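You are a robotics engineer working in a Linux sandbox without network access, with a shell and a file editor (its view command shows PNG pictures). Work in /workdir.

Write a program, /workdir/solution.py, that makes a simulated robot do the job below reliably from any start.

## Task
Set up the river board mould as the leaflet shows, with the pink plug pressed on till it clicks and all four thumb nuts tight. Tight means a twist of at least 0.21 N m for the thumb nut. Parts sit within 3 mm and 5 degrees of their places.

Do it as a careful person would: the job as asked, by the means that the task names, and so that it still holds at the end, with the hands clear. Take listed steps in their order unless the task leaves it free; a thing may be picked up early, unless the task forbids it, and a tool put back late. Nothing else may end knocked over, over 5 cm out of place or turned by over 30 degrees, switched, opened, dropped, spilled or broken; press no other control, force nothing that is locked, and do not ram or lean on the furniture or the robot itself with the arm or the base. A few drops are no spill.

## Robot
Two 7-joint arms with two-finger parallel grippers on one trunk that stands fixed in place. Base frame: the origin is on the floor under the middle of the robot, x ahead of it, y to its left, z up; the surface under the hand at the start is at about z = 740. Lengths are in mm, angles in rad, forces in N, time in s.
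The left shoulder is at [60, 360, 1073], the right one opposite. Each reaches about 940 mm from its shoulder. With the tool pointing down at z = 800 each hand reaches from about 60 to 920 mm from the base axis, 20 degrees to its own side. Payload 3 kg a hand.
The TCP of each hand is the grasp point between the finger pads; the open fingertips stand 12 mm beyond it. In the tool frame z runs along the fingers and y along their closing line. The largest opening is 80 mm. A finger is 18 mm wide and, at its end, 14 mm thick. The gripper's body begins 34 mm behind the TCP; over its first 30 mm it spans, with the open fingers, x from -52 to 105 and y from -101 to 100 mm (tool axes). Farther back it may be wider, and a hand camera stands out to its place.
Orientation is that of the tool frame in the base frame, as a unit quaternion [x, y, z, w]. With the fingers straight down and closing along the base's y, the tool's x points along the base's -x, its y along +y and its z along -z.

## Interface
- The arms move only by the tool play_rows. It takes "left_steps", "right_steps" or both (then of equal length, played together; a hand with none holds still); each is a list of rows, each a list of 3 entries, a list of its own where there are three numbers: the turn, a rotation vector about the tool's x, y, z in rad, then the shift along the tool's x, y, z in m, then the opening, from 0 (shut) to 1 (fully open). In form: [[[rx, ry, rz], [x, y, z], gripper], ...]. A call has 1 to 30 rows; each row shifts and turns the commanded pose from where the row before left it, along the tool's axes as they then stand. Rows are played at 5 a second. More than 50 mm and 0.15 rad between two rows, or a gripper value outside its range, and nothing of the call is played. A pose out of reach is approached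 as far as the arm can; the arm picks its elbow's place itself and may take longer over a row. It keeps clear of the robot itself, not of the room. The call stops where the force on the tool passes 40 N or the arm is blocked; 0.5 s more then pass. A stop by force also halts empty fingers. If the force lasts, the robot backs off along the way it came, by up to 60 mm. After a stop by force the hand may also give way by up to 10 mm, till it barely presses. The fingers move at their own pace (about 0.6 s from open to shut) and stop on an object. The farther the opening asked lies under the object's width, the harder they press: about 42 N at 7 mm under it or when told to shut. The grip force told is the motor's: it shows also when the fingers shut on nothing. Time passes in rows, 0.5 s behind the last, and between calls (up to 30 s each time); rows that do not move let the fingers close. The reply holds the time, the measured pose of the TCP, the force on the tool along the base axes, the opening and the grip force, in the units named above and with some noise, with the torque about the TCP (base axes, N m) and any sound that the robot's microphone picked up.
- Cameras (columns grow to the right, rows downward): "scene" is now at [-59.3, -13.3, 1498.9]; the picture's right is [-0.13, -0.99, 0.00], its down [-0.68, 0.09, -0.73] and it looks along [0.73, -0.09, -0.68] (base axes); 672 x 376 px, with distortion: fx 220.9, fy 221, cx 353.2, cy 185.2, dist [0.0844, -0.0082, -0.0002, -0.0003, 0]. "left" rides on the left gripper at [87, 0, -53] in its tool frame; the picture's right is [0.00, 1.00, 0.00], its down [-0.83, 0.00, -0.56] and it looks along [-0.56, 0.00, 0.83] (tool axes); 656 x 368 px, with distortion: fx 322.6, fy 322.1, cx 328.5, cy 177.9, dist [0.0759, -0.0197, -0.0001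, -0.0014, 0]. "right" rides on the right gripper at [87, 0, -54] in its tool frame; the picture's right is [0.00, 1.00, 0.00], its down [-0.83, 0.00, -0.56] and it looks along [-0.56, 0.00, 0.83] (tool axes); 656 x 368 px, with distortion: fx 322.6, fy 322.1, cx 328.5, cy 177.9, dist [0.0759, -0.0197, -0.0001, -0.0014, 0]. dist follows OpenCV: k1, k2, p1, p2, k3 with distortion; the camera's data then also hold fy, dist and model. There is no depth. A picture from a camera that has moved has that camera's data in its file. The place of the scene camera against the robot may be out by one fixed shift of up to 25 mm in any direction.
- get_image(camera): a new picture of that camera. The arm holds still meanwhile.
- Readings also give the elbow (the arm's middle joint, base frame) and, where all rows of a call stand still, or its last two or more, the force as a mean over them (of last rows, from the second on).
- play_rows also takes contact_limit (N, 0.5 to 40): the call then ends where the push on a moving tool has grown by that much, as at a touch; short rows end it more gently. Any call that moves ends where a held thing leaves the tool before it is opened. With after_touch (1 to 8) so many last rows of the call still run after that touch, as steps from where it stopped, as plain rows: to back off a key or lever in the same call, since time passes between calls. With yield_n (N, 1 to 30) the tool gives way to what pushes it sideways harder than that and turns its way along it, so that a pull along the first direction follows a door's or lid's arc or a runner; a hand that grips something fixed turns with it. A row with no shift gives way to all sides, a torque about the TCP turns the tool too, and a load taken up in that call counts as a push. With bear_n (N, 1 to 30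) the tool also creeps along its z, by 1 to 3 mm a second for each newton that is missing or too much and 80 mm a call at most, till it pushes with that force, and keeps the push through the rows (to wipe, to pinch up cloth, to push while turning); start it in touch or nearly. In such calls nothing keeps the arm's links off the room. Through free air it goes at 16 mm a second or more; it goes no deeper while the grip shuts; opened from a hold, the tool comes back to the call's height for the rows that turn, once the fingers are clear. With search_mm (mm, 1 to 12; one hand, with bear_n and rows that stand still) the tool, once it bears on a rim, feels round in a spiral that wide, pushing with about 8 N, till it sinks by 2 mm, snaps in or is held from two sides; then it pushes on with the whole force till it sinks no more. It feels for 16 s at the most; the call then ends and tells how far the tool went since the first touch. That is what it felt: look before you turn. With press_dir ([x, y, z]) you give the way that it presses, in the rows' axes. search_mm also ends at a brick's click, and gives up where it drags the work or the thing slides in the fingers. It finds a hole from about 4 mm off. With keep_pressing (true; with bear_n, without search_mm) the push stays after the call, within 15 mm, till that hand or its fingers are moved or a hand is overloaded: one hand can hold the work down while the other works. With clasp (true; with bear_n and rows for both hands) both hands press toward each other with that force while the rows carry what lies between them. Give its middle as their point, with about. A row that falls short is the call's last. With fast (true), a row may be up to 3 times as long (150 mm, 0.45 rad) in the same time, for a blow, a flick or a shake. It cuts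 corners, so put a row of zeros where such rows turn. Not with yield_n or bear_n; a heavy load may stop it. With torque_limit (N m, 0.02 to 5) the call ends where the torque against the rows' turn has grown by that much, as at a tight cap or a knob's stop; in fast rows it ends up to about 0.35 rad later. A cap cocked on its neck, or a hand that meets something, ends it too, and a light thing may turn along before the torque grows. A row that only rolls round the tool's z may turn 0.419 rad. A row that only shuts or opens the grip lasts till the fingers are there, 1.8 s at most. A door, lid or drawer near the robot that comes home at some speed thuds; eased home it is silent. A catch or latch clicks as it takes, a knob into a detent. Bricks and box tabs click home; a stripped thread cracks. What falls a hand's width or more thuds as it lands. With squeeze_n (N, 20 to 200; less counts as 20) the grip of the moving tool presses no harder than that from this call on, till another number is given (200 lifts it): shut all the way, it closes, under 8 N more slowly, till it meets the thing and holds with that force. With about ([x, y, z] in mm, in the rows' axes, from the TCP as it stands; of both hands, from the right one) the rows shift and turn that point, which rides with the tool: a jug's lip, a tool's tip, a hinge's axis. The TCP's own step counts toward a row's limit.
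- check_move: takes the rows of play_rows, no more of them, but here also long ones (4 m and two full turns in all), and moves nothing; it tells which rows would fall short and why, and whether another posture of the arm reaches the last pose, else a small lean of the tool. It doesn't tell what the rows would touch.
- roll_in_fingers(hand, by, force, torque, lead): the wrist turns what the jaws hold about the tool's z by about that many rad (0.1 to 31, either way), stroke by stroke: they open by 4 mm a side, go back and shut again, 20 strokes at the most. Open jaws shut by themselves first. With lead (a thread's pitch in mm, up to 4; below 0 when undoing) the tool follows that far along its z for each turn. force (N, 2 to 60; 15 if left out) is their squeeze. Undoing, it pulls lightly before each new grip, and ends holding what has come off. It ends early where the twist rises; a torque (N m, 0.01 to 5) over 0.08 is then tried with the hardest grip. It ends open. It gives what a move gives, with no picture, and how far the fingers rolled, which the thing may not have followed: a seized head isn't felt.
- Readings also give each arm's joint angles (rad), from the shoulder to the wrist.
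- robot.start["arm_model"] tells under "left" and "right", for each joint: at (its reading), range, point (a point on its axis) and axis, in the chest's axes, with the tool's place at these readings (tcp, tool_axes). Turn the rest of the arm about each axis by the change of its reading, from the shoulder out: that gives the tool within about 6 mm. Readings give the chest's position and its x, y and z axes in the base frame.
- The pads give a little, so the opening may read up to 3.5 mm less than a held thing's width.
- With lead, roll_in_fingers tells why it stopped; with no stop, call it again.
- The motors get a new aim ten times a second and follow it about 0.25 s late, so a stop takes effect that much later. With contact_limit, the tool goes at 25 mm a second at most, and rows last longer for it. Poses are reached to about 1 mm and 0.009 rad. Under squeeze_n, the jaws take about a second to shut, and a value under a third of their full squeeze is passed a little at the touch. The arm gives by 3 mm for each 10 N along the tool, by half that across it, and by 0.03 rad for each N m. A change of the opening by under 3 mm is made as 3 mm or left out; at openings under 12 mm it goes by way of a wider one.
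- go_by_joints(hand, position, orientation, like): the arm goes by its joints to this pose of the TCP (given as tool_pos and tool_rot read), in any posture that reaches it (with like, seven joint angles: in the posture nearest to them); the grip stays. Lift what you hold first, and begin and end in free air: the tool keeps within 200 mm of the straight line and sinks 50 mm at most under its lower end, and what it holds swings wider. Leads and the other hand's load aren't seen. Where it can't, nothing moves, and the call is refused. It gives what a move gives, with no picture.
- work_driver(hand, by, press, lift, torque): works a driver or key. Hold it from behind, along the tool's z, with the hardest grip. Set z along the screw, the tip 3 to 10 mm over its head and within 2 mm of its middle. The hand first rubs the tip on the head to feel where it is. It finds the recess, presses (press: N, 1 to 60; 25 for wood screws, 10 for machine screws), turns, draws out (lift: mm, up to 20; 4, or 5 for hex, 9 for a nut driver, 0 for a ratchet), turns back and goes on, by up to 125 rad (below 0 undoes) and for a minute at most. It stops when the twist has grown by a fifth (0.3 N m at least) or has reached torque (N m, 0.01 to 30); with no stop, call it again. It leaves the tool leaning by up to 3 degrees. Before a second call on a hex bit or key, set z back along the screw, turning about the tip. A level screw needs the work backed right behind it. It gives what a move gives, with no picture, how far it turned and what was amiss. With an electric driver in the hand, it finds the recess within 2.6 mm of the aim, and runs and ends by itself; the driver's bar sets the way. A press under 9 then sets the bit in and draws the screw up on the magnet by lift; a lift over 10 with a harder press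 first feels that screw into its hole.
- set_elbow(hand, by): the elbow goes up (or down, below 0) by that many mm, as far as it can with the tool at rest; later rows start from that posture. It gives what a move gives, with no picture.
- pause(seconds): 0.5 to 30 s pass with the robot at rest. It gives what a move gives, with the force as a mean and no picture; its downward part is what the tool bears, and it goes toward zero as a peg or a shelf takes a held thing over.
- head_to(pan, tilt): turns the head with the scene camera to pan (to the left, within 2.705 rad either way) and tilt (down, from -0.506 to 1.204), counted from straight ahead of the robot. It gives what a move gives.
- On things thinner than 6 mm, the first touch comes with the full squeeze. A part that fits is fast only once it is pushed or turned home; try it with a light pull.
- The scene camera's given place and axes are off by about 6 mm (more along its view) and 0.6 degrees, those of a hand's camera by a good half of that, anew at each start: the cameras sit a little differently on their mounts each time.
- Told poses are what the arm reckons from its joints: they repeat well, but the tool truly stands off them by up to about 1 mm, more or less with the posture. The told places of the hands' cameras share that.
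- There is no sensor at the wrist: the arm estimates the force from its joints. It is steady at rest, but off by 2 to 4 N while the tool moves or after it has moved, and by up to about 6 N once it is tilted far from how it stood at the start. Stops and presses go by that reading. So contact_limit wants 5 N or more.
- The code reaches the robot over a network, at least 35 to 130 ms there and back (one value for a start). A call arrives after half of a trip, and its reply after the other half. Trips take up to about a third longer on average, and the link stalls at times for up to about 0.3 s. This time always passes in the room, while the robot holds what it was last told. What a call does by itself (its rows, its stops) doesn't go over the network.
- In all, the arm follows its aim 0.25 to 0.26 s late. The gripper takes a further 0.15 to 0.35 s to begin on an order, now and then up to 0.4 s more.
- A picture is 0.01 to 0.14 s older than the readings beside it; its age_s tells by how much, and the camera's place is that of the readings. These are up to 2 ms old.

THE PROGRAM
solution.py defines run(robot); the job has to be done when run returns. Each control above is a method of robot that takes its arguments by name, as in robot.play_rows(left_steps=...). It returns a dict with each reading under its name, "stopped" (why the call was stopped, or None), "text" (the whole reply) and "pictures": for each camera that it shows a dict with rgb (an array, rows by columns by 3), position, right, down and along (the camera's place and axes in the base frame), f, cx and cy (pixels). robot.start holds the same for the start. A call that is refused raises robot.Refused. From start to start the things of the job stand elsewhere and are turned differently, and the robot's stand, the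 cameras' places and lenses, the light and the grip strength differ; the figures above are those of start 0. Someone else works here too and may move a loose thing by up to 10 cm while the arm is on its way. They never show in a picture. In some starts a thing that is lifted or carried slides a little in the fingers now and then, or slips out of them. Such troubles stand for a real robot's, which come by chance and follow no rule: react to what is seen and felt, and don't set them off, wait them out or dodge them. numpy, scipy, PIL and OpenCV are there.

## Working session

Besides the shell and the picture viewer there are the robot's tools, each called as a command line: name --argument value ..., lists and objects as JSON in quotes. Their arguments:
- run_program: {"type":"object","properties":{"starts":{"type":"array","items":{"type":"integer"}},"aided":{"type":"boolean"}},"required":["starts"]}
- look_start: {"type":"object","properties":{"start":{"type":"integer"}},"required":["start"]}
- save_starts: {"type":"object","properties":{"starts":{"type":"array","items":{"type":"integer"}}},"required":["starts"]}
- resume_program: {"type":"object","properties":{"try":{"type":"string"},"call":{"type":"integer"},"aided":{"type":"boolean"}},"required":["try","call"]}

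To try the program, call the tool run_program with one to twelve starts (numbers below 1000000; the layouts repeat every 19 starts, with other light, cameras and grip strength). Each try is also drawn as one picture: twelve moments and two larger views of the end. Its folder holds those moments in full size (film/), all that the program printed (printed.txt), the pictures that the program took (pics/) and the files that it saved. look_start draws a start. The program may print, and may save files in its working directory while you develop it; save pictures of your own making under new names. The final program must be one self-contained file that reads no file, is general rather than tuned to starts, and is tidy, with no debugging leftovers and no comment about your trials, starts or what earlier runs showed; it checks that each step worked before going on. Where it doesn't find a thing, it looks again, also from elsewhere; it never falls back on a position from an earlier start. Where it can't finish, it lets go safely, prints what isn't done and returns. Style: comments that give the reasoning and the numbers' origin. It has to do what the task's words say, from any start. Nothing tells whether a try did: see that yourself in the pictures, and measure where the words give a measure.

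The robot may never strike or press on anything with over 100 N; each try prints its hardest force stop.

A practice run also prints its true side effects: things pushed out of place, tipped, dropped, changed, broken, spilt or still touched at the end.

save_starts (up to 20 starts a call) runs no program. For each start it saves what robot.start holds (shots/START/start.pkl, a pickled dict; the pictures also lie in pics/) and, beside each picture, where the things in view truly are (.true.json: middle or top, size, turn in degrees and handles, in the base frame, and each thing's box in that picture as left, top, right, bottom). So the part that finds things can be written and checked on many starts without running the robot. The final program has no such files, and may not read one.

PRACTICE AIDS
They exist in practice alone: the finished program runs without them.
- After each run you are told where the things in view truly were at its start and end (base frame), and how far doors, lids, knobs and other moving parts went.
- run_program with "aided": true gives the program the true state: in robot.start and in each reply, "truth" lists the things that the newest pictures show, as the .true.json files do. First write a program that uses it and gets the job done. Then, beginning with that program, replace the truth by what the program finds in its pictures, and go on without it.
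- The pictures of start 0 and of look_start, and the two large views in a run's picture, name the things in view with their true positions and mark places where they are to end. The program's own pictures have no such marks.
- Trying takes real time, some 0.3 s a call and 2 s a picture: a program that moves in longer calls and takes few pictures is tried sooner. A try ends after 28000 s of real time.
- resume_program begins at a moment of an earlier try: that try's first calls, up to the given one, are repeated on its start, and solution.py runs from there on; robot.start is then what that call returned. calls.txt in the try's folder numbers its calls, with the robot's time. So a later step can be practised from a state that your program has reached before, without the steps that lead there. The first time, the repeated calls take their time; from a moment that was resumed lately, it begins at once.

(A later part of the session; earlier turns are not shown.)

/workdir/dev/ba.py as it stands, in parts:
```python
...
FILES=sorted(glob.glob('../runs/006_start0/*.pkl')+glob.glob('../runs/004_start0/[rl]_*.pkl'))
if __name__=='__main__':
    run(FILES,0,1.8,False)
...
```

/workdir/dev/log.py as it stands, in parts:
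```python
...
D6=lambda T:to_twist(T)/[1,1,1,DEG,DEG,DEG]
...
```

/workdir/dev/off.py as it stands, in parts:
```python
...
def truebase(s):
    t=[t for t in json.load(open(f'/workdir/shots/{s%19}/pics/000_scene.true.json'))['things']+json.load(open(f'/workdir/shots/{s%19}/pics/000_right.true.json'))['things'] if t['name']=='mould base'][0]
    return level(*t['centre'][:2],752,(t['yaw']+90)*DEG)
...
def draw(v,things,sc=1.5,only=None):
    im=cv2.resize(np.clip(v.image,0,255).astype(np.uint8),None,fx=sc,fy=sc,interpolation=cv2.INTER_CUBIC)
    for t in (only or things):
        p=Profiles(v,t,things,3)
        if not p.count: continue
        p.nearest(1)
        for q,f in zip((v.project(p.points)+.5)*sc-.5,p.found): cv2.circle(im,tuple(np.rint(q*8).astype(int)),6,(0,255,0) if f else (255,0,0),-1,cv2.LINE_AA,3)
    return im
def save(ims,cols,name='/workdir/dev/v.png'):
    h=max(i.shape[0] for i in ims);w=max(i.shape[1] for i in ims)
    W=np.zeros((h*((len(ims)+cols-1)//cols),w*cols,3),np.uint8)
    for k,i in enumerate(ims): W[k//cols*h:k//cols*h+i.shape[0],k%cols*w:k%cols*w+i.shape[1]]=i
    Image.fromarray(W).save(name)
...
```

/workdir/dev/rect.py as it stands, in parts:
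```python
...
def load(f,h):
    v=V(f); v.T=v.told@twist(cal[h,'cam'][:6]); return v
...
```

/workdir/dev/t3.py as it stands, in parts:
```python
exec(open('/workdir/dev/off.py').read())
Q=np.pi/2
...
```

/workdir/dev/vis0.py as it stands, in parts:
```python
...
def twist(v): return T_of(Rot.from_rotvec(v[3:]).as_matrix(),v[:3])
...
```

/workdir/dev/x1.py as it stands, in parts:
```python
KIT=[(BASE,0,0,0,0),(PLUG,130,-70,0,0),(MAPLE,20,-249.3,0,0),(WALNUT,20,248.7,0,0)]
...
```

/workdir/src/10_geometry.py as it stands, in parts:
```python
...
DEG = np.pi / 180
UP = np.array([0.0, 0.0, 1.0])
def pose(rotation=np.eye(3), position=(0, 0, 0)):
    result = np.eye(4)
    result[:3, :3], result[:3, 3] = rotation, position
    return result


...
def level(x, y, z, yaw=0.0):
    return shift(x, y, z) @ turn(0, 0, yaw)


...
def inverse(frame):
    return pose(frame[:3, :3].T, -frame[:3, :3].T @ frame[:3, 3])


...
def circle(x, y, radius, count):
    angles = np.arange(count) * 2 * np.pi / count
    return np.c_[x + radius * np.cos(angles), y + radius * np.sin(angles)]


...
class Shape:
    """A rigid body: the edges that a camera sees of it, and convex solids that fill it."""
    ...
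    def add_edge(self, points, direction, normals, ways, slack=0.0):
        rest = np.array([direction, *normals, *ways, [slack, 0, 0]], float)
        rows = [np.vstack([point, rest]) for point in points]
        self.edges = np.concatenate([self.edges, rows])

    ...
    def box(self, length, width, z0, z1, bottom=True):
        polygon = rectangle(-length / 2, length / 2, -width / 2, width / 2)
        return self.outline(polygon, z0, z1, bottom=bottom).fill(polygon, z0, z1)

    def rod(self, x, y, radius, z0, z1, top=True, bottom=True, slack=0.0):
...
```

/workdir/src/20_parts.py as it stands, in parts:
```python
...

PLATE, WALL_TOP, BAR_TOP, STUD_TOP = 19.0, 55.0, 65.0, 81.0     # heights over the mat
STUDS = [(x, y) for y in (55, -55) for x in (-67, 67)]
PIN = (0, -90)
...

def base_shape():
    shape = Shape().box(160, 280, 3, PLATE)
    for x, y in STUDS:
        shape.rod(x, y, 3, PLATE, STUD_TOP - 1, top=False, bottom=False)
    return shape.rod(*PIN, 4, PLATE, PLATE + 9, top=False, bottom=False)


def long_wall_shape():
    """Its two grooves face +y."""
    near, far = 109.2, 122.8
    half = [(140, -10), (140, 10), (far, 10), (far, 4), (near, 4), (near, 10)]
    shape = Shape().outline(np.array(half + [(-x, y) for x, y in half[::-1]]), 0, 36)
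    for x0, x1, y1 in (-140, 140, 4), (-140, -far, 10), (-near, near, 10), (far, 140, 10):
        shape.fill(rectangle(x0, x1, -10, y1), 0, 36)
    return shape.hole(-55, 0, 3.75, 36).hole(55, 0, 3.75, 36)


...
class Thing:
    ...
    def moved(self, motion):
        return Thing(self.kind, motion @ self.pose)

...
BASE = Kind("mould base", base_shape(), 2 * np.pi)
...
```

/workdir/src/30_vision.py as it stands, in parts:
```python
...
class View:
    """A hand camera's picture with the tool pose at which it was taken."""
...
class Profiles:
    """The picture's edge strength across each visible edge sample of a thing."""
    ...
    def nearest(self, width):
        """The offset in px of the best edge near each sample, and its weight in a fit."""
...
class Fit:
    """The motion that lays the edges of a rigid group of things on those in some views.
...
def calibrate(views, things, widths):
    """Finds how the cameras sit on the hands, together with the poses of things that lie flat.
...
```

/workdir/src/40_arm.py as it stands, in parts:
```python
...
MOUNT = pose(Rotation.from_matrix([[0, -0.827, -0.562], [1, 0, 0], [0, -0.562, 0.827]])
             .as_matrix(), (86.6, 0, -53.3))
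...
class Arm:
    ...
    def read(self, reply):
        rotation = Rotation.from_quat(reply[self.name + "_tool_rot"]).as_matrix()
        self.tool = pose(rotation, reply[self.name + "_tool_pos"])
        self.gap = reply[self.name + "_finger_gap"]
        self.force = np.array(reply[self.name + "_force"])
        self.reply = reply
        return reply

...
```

```bash
cd /workdir; cat > dev/show.py <<'E'
# usage: show.py RUN cols scale fitno...   overlays the fits on their pictures
exec(open('/workdir/dev/off.py').read())
KINDS={k.name:k for k in list(globals().values()) if isinstance(k,Kind)}
def openrun(n):
    d=glob.glob(f'/workdir/runs/{int(n):03d}_*')[0]; return d,pickle.load(open(d+'/rec.pkl','rb'))
class FakeArm: pass
def getview(d,rec,vid,mount=None,nudge=None):
    r=[v for v in rec['views'] if v['id']==vid][0]; a=FakeArm(); a.tool,a.gap,a.name=r['tool'],r['gap'],r['arm']; a.mount=MOUNT if mount is None else mount
    v=View(a,dict(r['meta'],rgb=np.array(Image.open(f"{d}/pics/{vid:03d}_{r['arm']}.png").convert('RGB')))); v.id=vid; v.truth=r['truth']
    if nudge is not None: v.nudge=nudge
    return v
def getfit(d,rec,k):
    f=rec['fits'][k]; mk=lambda L:[Thing(KINDS[n],p) for n,p in L if n in KINDS]
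    return f,mk(f['group']),[getview(d,rec,*v) for v in f['views']],mk(f['others'])
if __name__=='__main__' and sys.argv[0].endswith('show.py'):
    d,rec=openrun(sys.argv[1]); ims=[]
    for k in sys.argv[4:]:
        f,g,vs,o=getfit(d,rec,int(k)); g=[t.moved(f['motion']) for t in g]
        for v in vs:
            im=draw(v,g+o,float(sys.argv[3]),g); cv2.putText(im,f"{k} {f['by']} {g[0].kind.name} v{v.id}",(3,14),0,.5,(255,255,0)); ims.append(im)
    save(ims,int(sys.argv[2]))
E
sed -i 's/^for f in sorted(glob.glob(.\/workdir\/src\/\*.py.)): exec/for f in sorted(glob.glob("\/workdir\/src\/*.py")): exec/' dev/off.py
grep -E "^  fit" runs/010_start0/log.txt | tail -20 | cut -c1-200
```

```text
  fit 103 find_mould mould base 11 sup 0.70 n 1171 [-1.81 -0.62  0.08  0.05  0.01  0.12] +- [0.05 0.05 0.06 0.04 0.05 0.03] 0.6s
  fit 104 check clamp bar 1 sup 0.99 n 156 [ 0.25  0.68  0.29  0.01 -0.13  0.01] +- [0.14 0.06 0.27 0.29 0.16 0.04] 0.0s
  fit 105 take washer 1 sup 0.97 n 39 [ 0.24 -0.28  0.03 -0.   -0.    0.  ] +- [0.33 0.13 0.58 0.05 0.05 0.  ] 0.0s
  fit 106 take washer 1 sup 0.99 n 55 [-0.16 -0.13  0.44 -0.   -0.   -0.  ] +- [0.38 0.1  0.4  0.05 0.05 0.  ] 0.0s
  fit 107 in_hand washer 1 sup 0.97 n 42 [ 0.11  0.2  -0.41 -0.05 -0.14  0.  ] +- [0.93 0.1  0.74 0.44 0.78 0.  ] 0.0s
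  fit 108 in_hand washer 1 sup 0.90 n 42 [ 0.12  0.01 -0.09 -0.03  0.03  0.  ] +- [0.97 0.13 0.77 0.44 0.82 0.  ] 0.0s
  fit 109 find_mould mould base 12 sup 0.76 n 1237 [-0.96 -1.29  0.3   0.16 -0.09  0.11] +- [0.07 0.04 0.09 0.03 0.04 0.03] 0.7s
  fit 110 in_hand washer 1 sup 0.91 n 42 [ 0.08 -0.01 -0.07  0.02 -0.01 -0.  ] +- [1.   0.14 0.79 0.45 0.82 0.  ] 0.0s
  fit 111 find_mould mould base 12 sup 0.68 n 941 [-1.03 -1.34  0.71  0.02 -0.04  0.2 ] +- [0.06 0.05 0.07 0.04 0.05 0.03] 0.6s
  fit 112 find_mould mould base 12 sup 0.75 n 1184 [-0.85 -1.41  0.44  0.14 -0.1   0.03] +- [0.06 0.05 0.09 0.03 0.04 0.03] 1.0s
  fit 113 check washer 1 sup 0.89 n 35 [ 0.4   0.53  0.06  0.   -0.    0.  ] +- [0.48 0.27 0.78 0.3  0.3  0.  ] 0.0s
  fit 114 take washer 1 sup 0.97 n 41 [ 0.09  0.94  0.07 -0.   -0.    0.  ] +- [0.28 0.13 0.58 0.05 0.05 0.  ] 0.0s
  fit 115 take washer 1 sup 0.98 n 55 [ 0.09 -0.13  0.38 -0.   -0.    0.  ] +- [0.34 0.15 0.42 0.05 0.05 0.  ] 0.0s
  fit 116 in_hand washer 1 sup 0.88 n 41 [ 0.75 -0.29 -0.14  0.07 -1.17  0.  ] +- [0.96 0.13 0.76 0.45 0.89 0.  ] 0.0s
  fit 117 in_hand washer 1 sup 0.97 n 41 [ 0.19  0.02 -0.13  0.08  0.06  0.  ] +- [0.97 0.11 0.73 0.46 0.88 0.  ] 0.0s
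  fit 118 find_mould mould base 13 sup 0.71 n 948 [-1.81 -0.8   0.17  0.06 -0.09 -0.06] +- [0.07 0.07 0.16 0.05 0.07 0.03] 0.7s
  fit 119 in_hand washer 1 sup 1.00 n 43 [ 0.27 -0.07 -0.17  0.05  0.12  0.  ] +- [0.96 0.11 0.71 0.44 0.88 0.  ] 0.0s
  fit 120 find_mould mould base 13 sup 0.67 n 569 [-1.99 -0.33  0.29  0.06  0.01  0.13] +- [0.06 0.06 0.12 0.05 0.06 0.04] 0.4s
  fit 121 find_mould mould base 13 sup 0.72 n 914 [-1.56 -0.77  0.48  0.01 -0.1  -0.09] +- [0.07 0.07 0.15 0.04 0.07 0.03] 0.6s
  fit 122 check washer 1 sup 0.70 n 29 [-0.46  0.39  0.21  0.    0.    0.  ] +- [0.24 0.49 0.9  0.3  0.3  0.  ] 0.0s
```

```bash
cd /workdir; python3 dev/show.py 10 2 1.45 59 60 62 63 53 111
```

```text
Traceback (most recent call last):
  File "/workdir/dev/show.py", line 18, in <module>
    f,g,vs,o=getfit(d,rec,int(k)); g=[t.moved(f['motion']) for t in g]
             ~~~~~~^^^^^^^^^^^^^^
  File "/workdir/dev/show.py", line 14, in getfit
    return f,mk(f['group']),[getview(d,rec,*v) for v in f['views']],mk(f['others'])
                             ~~~~~~~^^^^^^^^^^
  File "/workdir/dev/show.py", line 9, in getview
    v=View(a,dict(r['meta'],rgb=np.array(Image.open(f"{d}/pics/{vid:03d}_{r['arm']}.png").convert('RGB')))); v.id=vid; v.truth=r['truth']
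                                         ~~~~~~~~~~^^^^^^^^^^^^^^^^^^^^^^^^^^^^^^^^^^^^^^
FileNotFoundError: [Errno 2] No such file or directory: '/workdir/runs/010_start0/pics/184_right.png'
```

View /workdir/dev/v.png

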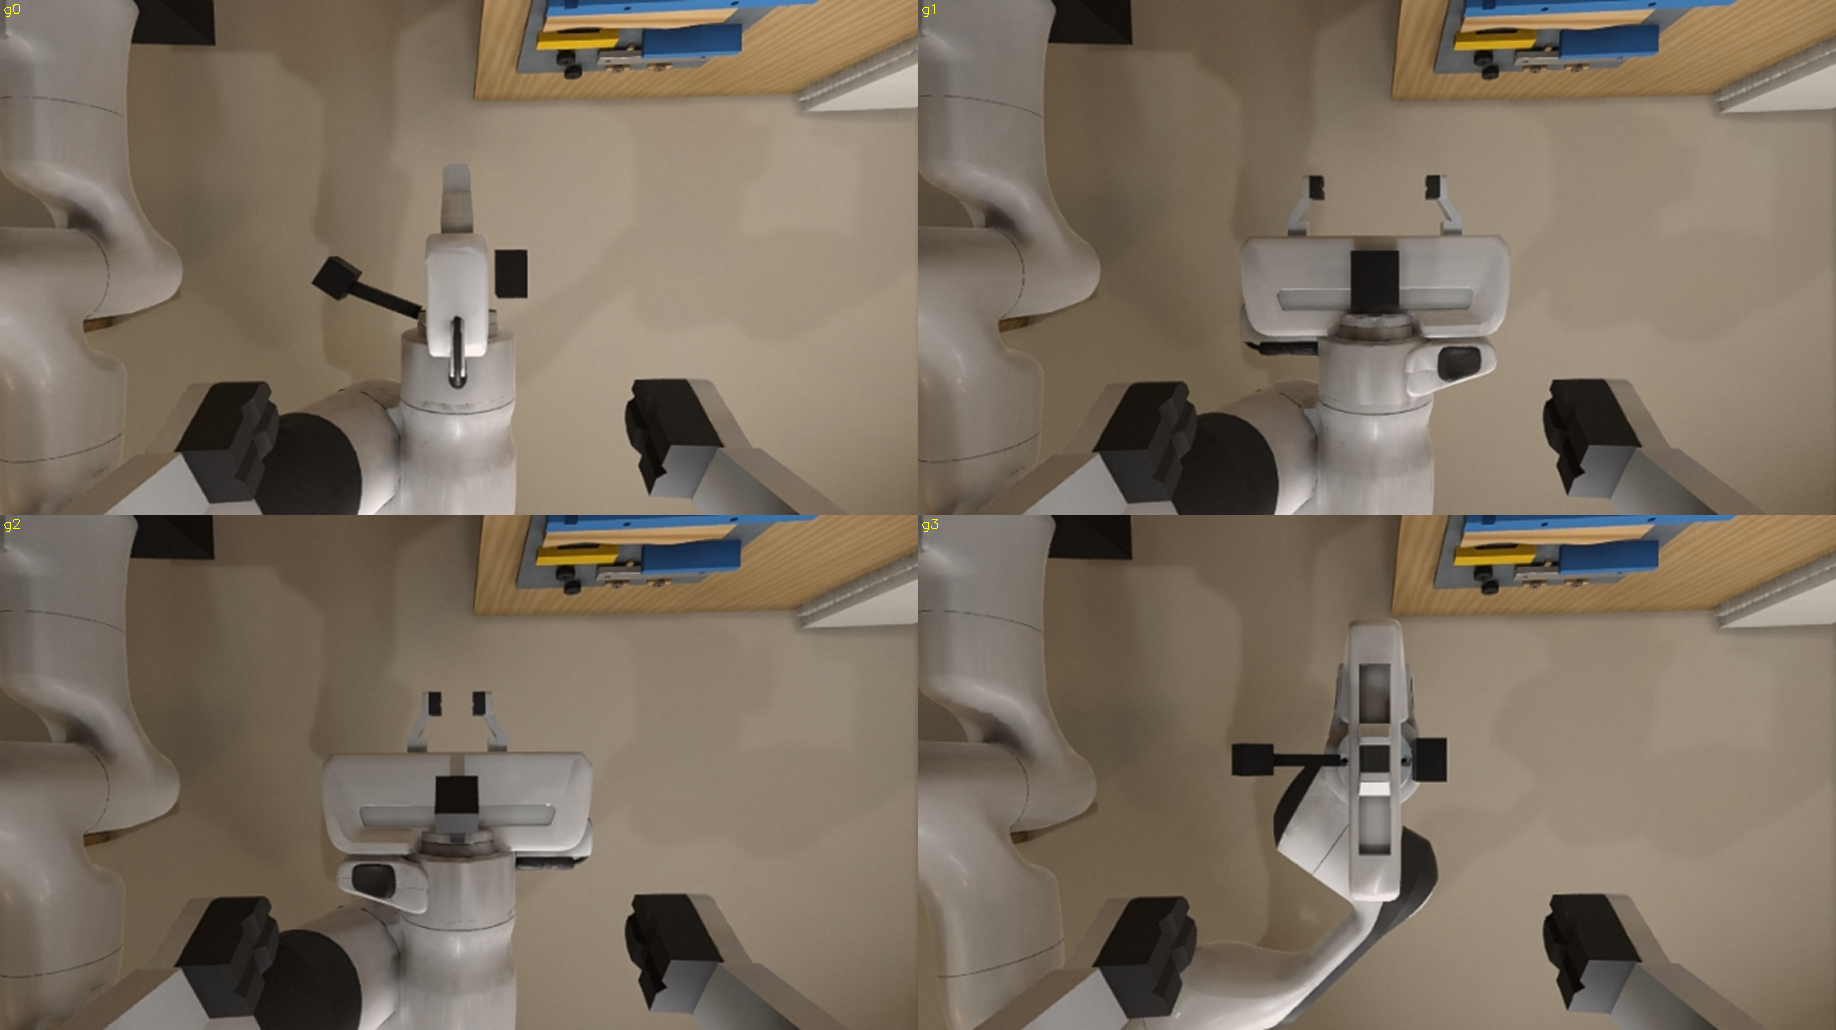

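```bash
cd /workdir; ls runs/010_start0/pics | grep png | tr '\n' ' '; ls runs/010_start0; df -h /workdir | tail -1; du -sh runs
```

```text
000_left.png 000_right.png 000_scene.png 003_right.png 006_right.png 008_right.png 011_right.png 013_right.png 016_right.png 020_left.png 022_left.png 025_left.png 028_left.png 030_left.png 034_right.png 037_right.png 043_right.png 046_right.png 048_right.png 065_right.png 070_left.png 073_left.png 079_left.png 081_left.png 084_left.png 091_left.png 097_right.png 099_right.png 105_right.png 107_right.png 109_right.png 115_right.png 118_right.png 120_right.png 126_right.png 128_right.png 130_right.png 136_right.png 138_right.png 141_right.png 152_right.png 158_left.png 160_left.png 165_left.png 168_left.png 170_left.png 181_left.png 184_left.png 186_left.png 191_left.png 193_left.png 196_left.png 206_left.png 212_right.png 214_right.png 219_right.png 222_right.png 224_right.png 236_right.png 241_left.png 243_left.png 249_left.png 251_left.png 253_left.png 260_left.png 263_right.png 265_right.png 270_right.png 273_right.png 276_right.png 286_right.png 290_left.png 292_left.png 297_left.png 299_left.png 301_left.png 313_left.png 317_right.png 321_right.png 326_right.png 328_right.png 330_right.png 335_right.png 337_right.png 340_right.png 349_right.png 355_left.png 357_left.png 362_left.png 365_left.png 367_left.png 378_left.png 382_right.png 384_right.png 390_right.png 392_right.png 394_right.png 404_right.png calls.txt
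film
film.png
log.txt
pics
printed.txt
rec.pkl
solution.py
/dev/vda        252G  1.7G   80G   2% /
218M	runs
```

```bash
cd /workdir; python3 - <<'E'
p='/workdir/dev/show.py'; s=open(p).read()
s=s.replace('''Image.open(f"{d}/pics/{vid:03d}_{r['arm']}.png")''','''Image.open(sorted((f for f in glob.glob(d+'/pics/*.png') if '/000_' not in f and 'scene' not in f),key=lambda f:int(f.split('/')[-1].split('_')[0]))[[v['id'] for v in rec['views']].index(vid)])''')
open(p,'w').write(s)
import pickle,glob
print(len(pickle.load(open('/workdir/runs/010_start0/rec.pkl','rb'))['views']),len(glob.glob('/workdir/runs/010_start0/pics/*.png')))
E
python3 dev/show.py 10 2 1.45 59 60 62 63 53 111
```

```text
95 98
```

View /workdir/dev/v.png

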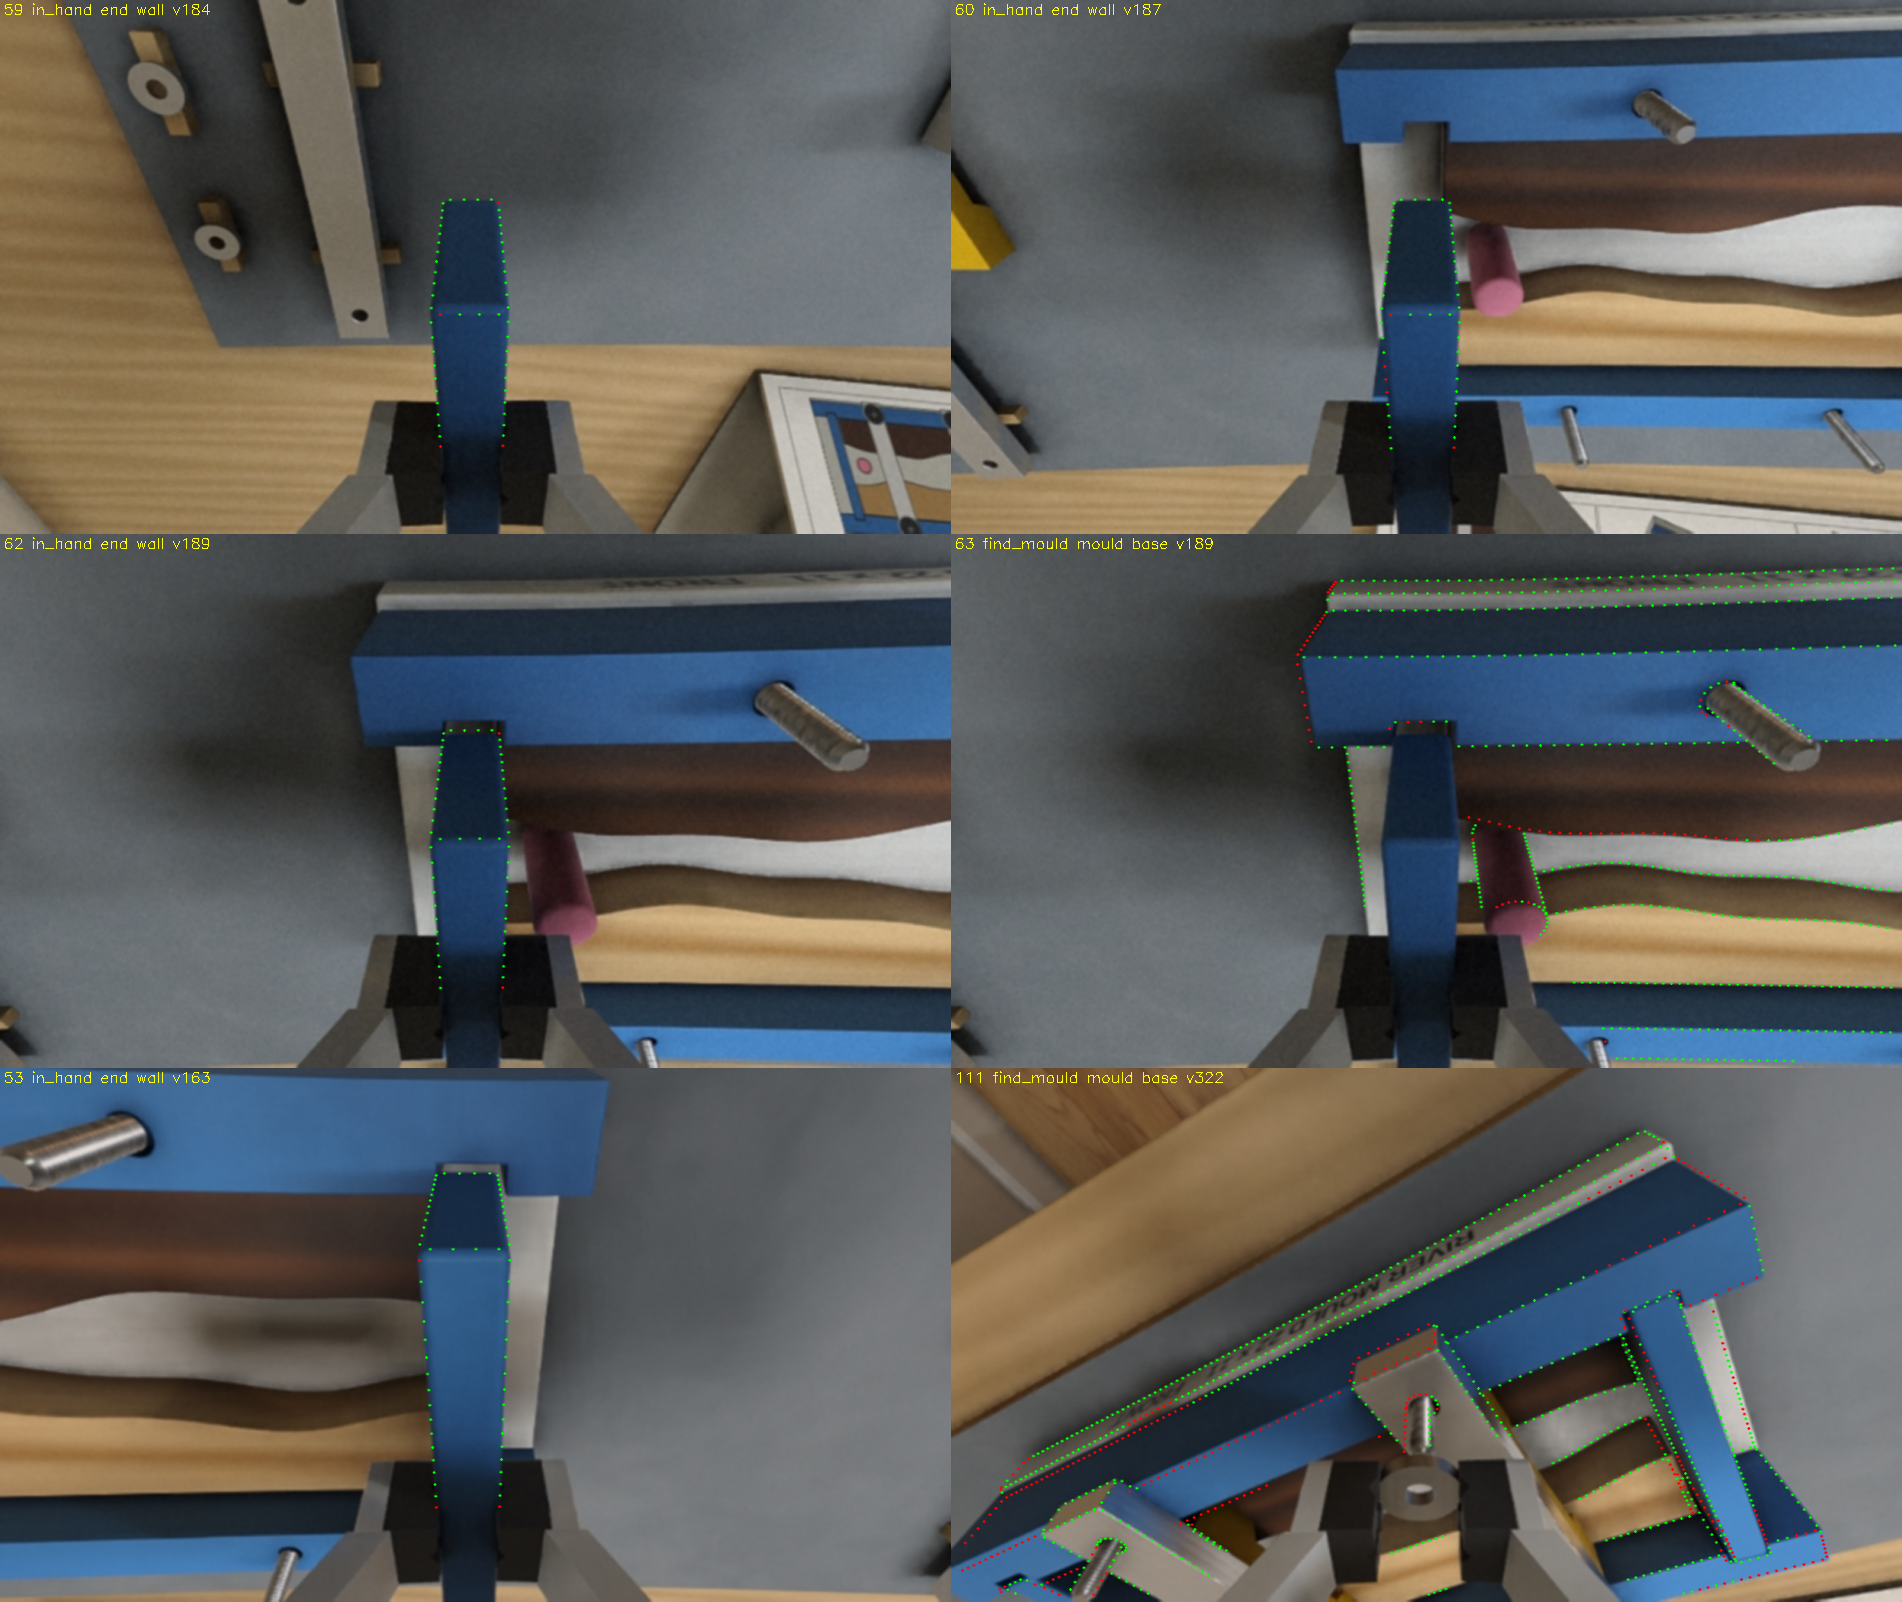

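```bash
cd /workdir; python3 - <<'E'
p='/workdir/src/20_parts.py'; s=open(p).read()
s=s.replace("19.0, 55.0, 65.0, 81.0","20.0, 56.0, 66.0, 81.0")
a=s.index('def base_shape'); b=s.index('def long_wall_shape')
s=s[:a]+'''def base_shape():
    """A plate on low feet. Of a stud's chamfered end only the far rim shows as a sharp edge."""
    shape = Shape().box(160, 280, 4, PLATE)
    for x, y in STUDS:
        shape.rod(x, y, 3, PLATE, STUD_TOP - 1, top=False, bottom=False)
        for out in np.c_[circle(0, 0, 1, 24), np.zeros(24)]:
            shape.add_edge([3 * out + [x, y, STUD_TOP - 0.9]], np.cross(UP, out), (-out, -out),
                           (-6 * out, -6 * out), 0.15)
    return shape.rod(*PIN, 4, PLATE, PLATE + 9, top=False, bottom=False)


'''+s[b:]
open(p,'w').write(s)
E
cat > dev/t4.py <<'E'
exec(open('/workdir/dev/show.py').read())
d,rec=openrun(10)
vs=[getview(d,rec,v['id']) for v in rec['views'][:11]]
A={'left':FakeArm(),'right':FakeArm()}
for a in A.values(): a.mount=MOUNT
for v in vs: v.arm=A[v.arm.name]
B=truebase(0); base=Thing(BASE,B)
calibrate(vs,[base],(5,4,2,1.5)); print(D6(inverse(B)@base.pose))
things=[base]+[Thing(k[0],base.pose@level(*k[1:])) for k in KIT[1:]]
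calibrate(vs,things,(2,2,1.5,1.2,1)); print(D6(inverse(B)@base.pose),[D6(inverse(MOUNT)@a.mount) for a in A.values()])
# residuals of the base's edges by height
R={}
for v in vs:
    p=Profiles(v,base,things,3)
    if not p.count: continue
    o,w=p.nearest(1.5)
    for z in (4,20):
        k=(abs(p.local[:,2]-z)<.01)&(abs(p.rate[:,2])>.3)&p.found
        R.setdefault(z,[]).extend(o[k]/p.rate[k,2])
print({z:(len(r),np.median(r).round(2)) for z,r in R.items()})
for t in things[1:]:
    f=Fit([t],vs,things,[1,1,2,1e-4,1e-4,1e-2]); print(t.kind.name,f.twist[:3],f.doubt[2].round(2),end='; ')
print()
for k,f in enumerate(rec['fits']):
    if f['by']!='find_mould': continue
    f,g,v,o=getfit(d,rec,k); v[0].arm.mount=A[v[0].arm.name].mount
    b=Thing(BASE,base.pose)
    F=Fit([b],v,g[1:]+o,[2,2,.7,.1*DEG,.1*DEG,.5*DEG],f['frame'])
    print(k,v[0].arm.name,len(g),round(v[0].tool[2,3]),'sup %.2f n %d'%(F.support,F.count),F.twist/[1,1,1,DEG,DEG,DEG],(F.doubt/[1,1,1,DEG,DEG,DEG])[[0,1,2,5]])
E
python3 dev/t4.py
```

```text
[ 0.34  0.51 -0.38  0.   -0.    0.05]
[ 0.24  0.52 -0.02 -0.   -0.    0.06] [array([ 1.8 ,  1.67, -1.15, -0.01,  0.29,  0.35]), array([ 1.92,  0.22, -0.34, -0.15, -0.28,  0.28])]
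{4: (444, np.float64(-0.63)), 20: (1540, np.float64(-0.04))}
plug [ 0.04 -0.01 -0.2 ] 0.13; maple slab [ 0.    0.   -0.01] 0.06; walnut slab [0.01 0.03 0.02] 0.06; long wall [-0.   -0.01  0.05] 0.04; end wall [ 0.01 -0.    0.01] 0.09; press block [-0.   -0.02 -0.08] 0.08; clamp bar [ 0.03 -0.05 -0.09] 0.08; washer [-0.03  0.06  0.21] 0.2; washer [-0.07  0.04  0.32] 0.18; thumb nut [-0.01 -0.04  0.02] 0.21; thumb nut [-0.01 -0.07 -0.19] 0.23; long wall [-0.   -0.01  0.05] 0.04; end wall [ 0.04  0.02 -0.06] 0.07; press block [-0.    0.01 -0.05] 0.07; clamp bar [-0.    0.01 -0.  ] 0.08; washer [-0.05 -0.04  0.45] 0.19; washer [-0.06 -0.05  0.22] 0.18; thumb nut [-0.05  0.02  0.35] 0.2; thumb nut [-0.03  0.05 -0.04] 0.21; 
4 right 1 888 sup 0.98 n 313 [-0.69  0.02  0.01  0.08  0.07 -0.03] [0.05 0.06 0.12 0.03]
6 right 1 821 sup 0.98 n 213 [-0.61 -0.17  0.31  0.03  0.03  0.07] [0.06 0.05 0.16 0.04]
7 right 1 888 sup 0.95 n 356 [-0.55 -0.31  0.34  0.02  0.09  0.09] [0.05 0.06 0.11 0.03]
13 left 2 887 sup 0.96 n 186 [-0.07  1.45  0.32  0.01 -0.05  0.09] [0.09 0.17 0.31 0.08]
15 left 2 797 sup 0.91 n 112 [-0.41  1.18  0.34  0.16 -0.08 -0.12] [0.15 0.06 0.11 0.07]
16 left 2 887 sup 0.93 n 386 [-0.38  1.05 -0.11 -0.02  0.04  0.04] [0.06 0.04 0.1  0.04]
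25 right 3 887 sup 0.94 n 188 [ 0.54 -0.39  0.04  0.02  0.05 -0.06] [0.08 0.16 0.32 0.07]
27 right 3 797 sup 0.91 n 86 [ 0.37 -0.4   0.05  0.   -0.   -0.04] [0.16 0.18 0.29 0.1 ]
28 right 3 888 sup 0.90 n 416 [ 0.6  -0.36 -0.05  0.02  0.07 -0.05] [0.06 0.04 0.1  0.04]
34 right 4 887 sup 0.93 n 157 [-0.39  0.47  0.27 -0.03 -0.07 -0.03] [0.2  0.2  0.31 0.09]
36 right 4 874 sup 0.97 n 125 [-0.46  0.72 -0.23 -0.02 -0.01  0.03] [0.62 0.48 0.47 0.11]
37 right 4 888 sup 0.95 n 246 [-0.6   0.49  0.28 -0.02 -0.04 -0.04] [0.11 0.06 0.2  0.03]
43 left 5 887 sup 0.65 n 45 [ 0.46 -0.34  0.05  0.   -0.01 -0.01] [1.15 0.9  0.6  0.4 ]
45 left 5 879 sup 0.65 n 45 [ 0.2  -0.05  0.02  0.01  0.04 -0.13] [1.17 0.96 0.59 0.41]
46 left 5 888 sup 0.85 n 126 [-0.62  1.23  0.31  0.02 -0.05  0.01] [0.2  0.09 0.3  0.04]
52 left 6 887 sup 0.90 n 127 [ 0.1   0.04 -0.11 -0.01  0.01  0.09] [0.11 0.06 0.24 0.05]
54 left 6 845 sup 0.98 n 67 [ 0.07  0.2   0.21 -0.01 -0.    0.1 ] [0.12 0.07 0.28 0.1 ]
55 left 6 888 sup 0.89 n 114 [-1.34  0.89 -0.09 -0.01  0.01  0.47] [0.11 0.06 0.27 0.05]
61 right 7 888 sup 0.88 n 249 [-0.33  0.65  0.18  0.   -0.01  0.46] [0.07 0.07 0.18 0.03]
63 right 7 847 sup 0.95 n 162 [-0.4   0.38  0.4   0.    0.03  0.42] [0.07 0.07 0.21 0.06]
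64 right 7 888 sup 0.92 n 235 [-1.64 -0.11  0.31 -0.02  0.03  0.23] [0.07 0.07 0.22 0.04]
70 left 8 889 sup 0.92 n 74 [-1.1   0.07 -0.67  0.03  0.02  0.11] [0.17 0.12 0.47 0.06]
72 left 8 830 sup 0.67 n 37 [-1.73  0.02 -0.12 -0.   -0.01 -0.  ] [0.21 0.57 0.54 0.48]
73 left 8 888 sup 0.94 n 109 [-1.3   0.06 -1.11  0.01  0.03  0.06] [0.15 0.11 0.35 0.06]
79 right 9 888 sup 0.87 n 36 [-1.99  0.48  0.37  0.02  0.    0.2 ] [1.12 0.88 0.61 0.44]
81 right 9 828 sup 0.85 n 7 [-5.59  0.53  0.1  -0.   -0.01  0.04] [0.22 0.71 0.7  0.48]
82 right 9 888 sup 0.95 n 68 [-0.68 -0.39 -0.94 -0.01 -0.03  0.49] [0.58 0.34 0.34 0.29]
88 left 10 889 sup 1.00 n 45 [-1.22  0.68  0.64 -0.03 -0.01  0.06] [0.62 0.62 0.38 0.41]
90 left 10 854 sup 1.00 n 21 [ 0.05 -0.42 -0.   -0.    0.   -0.02] [1.67 1.38 0.7  0.44]
91 left 10 888 sup 0.84 n 88 [-1.42  0.32 -1.38  0.01  0.05  0.09] [0.16 0.11 0.29 0.07]
100 right 11 888 sup 0.86 n 212 [-1.65  0.03 -0.6   0.    0.01  0.25] [0.06 0.08 0.33 0.04]
102 right 11 854 sup 0.88 n 153 [-1.69  0.31 -0.52  0.01 -0.    0.17] [0.11 0.22 0.45 0.05]
103 right 11 888 sup 0.82 n 258 [-1.71 -0.1  -0.24  0.    0.02  0.17] [0.07 0.08 0.27 0.04]
109 left 12 888 sup 0.79 n 285 [-1.23 -0.16  0.23  0.01 -0.01  0.21] [0.09 0.13 0.21 0.04]
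111 left 12 850 sup 0.89 n 260 [-1.07 -0.15  0.53  0.   -0.03  0.24] [0.07 0.12 0.17 0.03]
112 left 12 888 sup 0.85 n 276 [-1.07 -0.25  0.28  0.02 -0.01  0.21] [0.09 0.11 0.2  0.04]
118 right 13 889 sup 0.87 n 48 [-1.91 -0.66 -0.03 -0.01  0.01  0.01] [0.15 0.34 0.43 0.11]
120 right 13 849 sup 0.93 n 14 [-2.08  0.01  0.   -0.    0.    0.  ] [0.5  1.45 0.7  0.5 ]
121 right 13 888 sup 0.94 n 30 [-1.78 -0.41 -0.02  0.   -0.   -0.01] [0.2  0.5  0.65 0.15]
```

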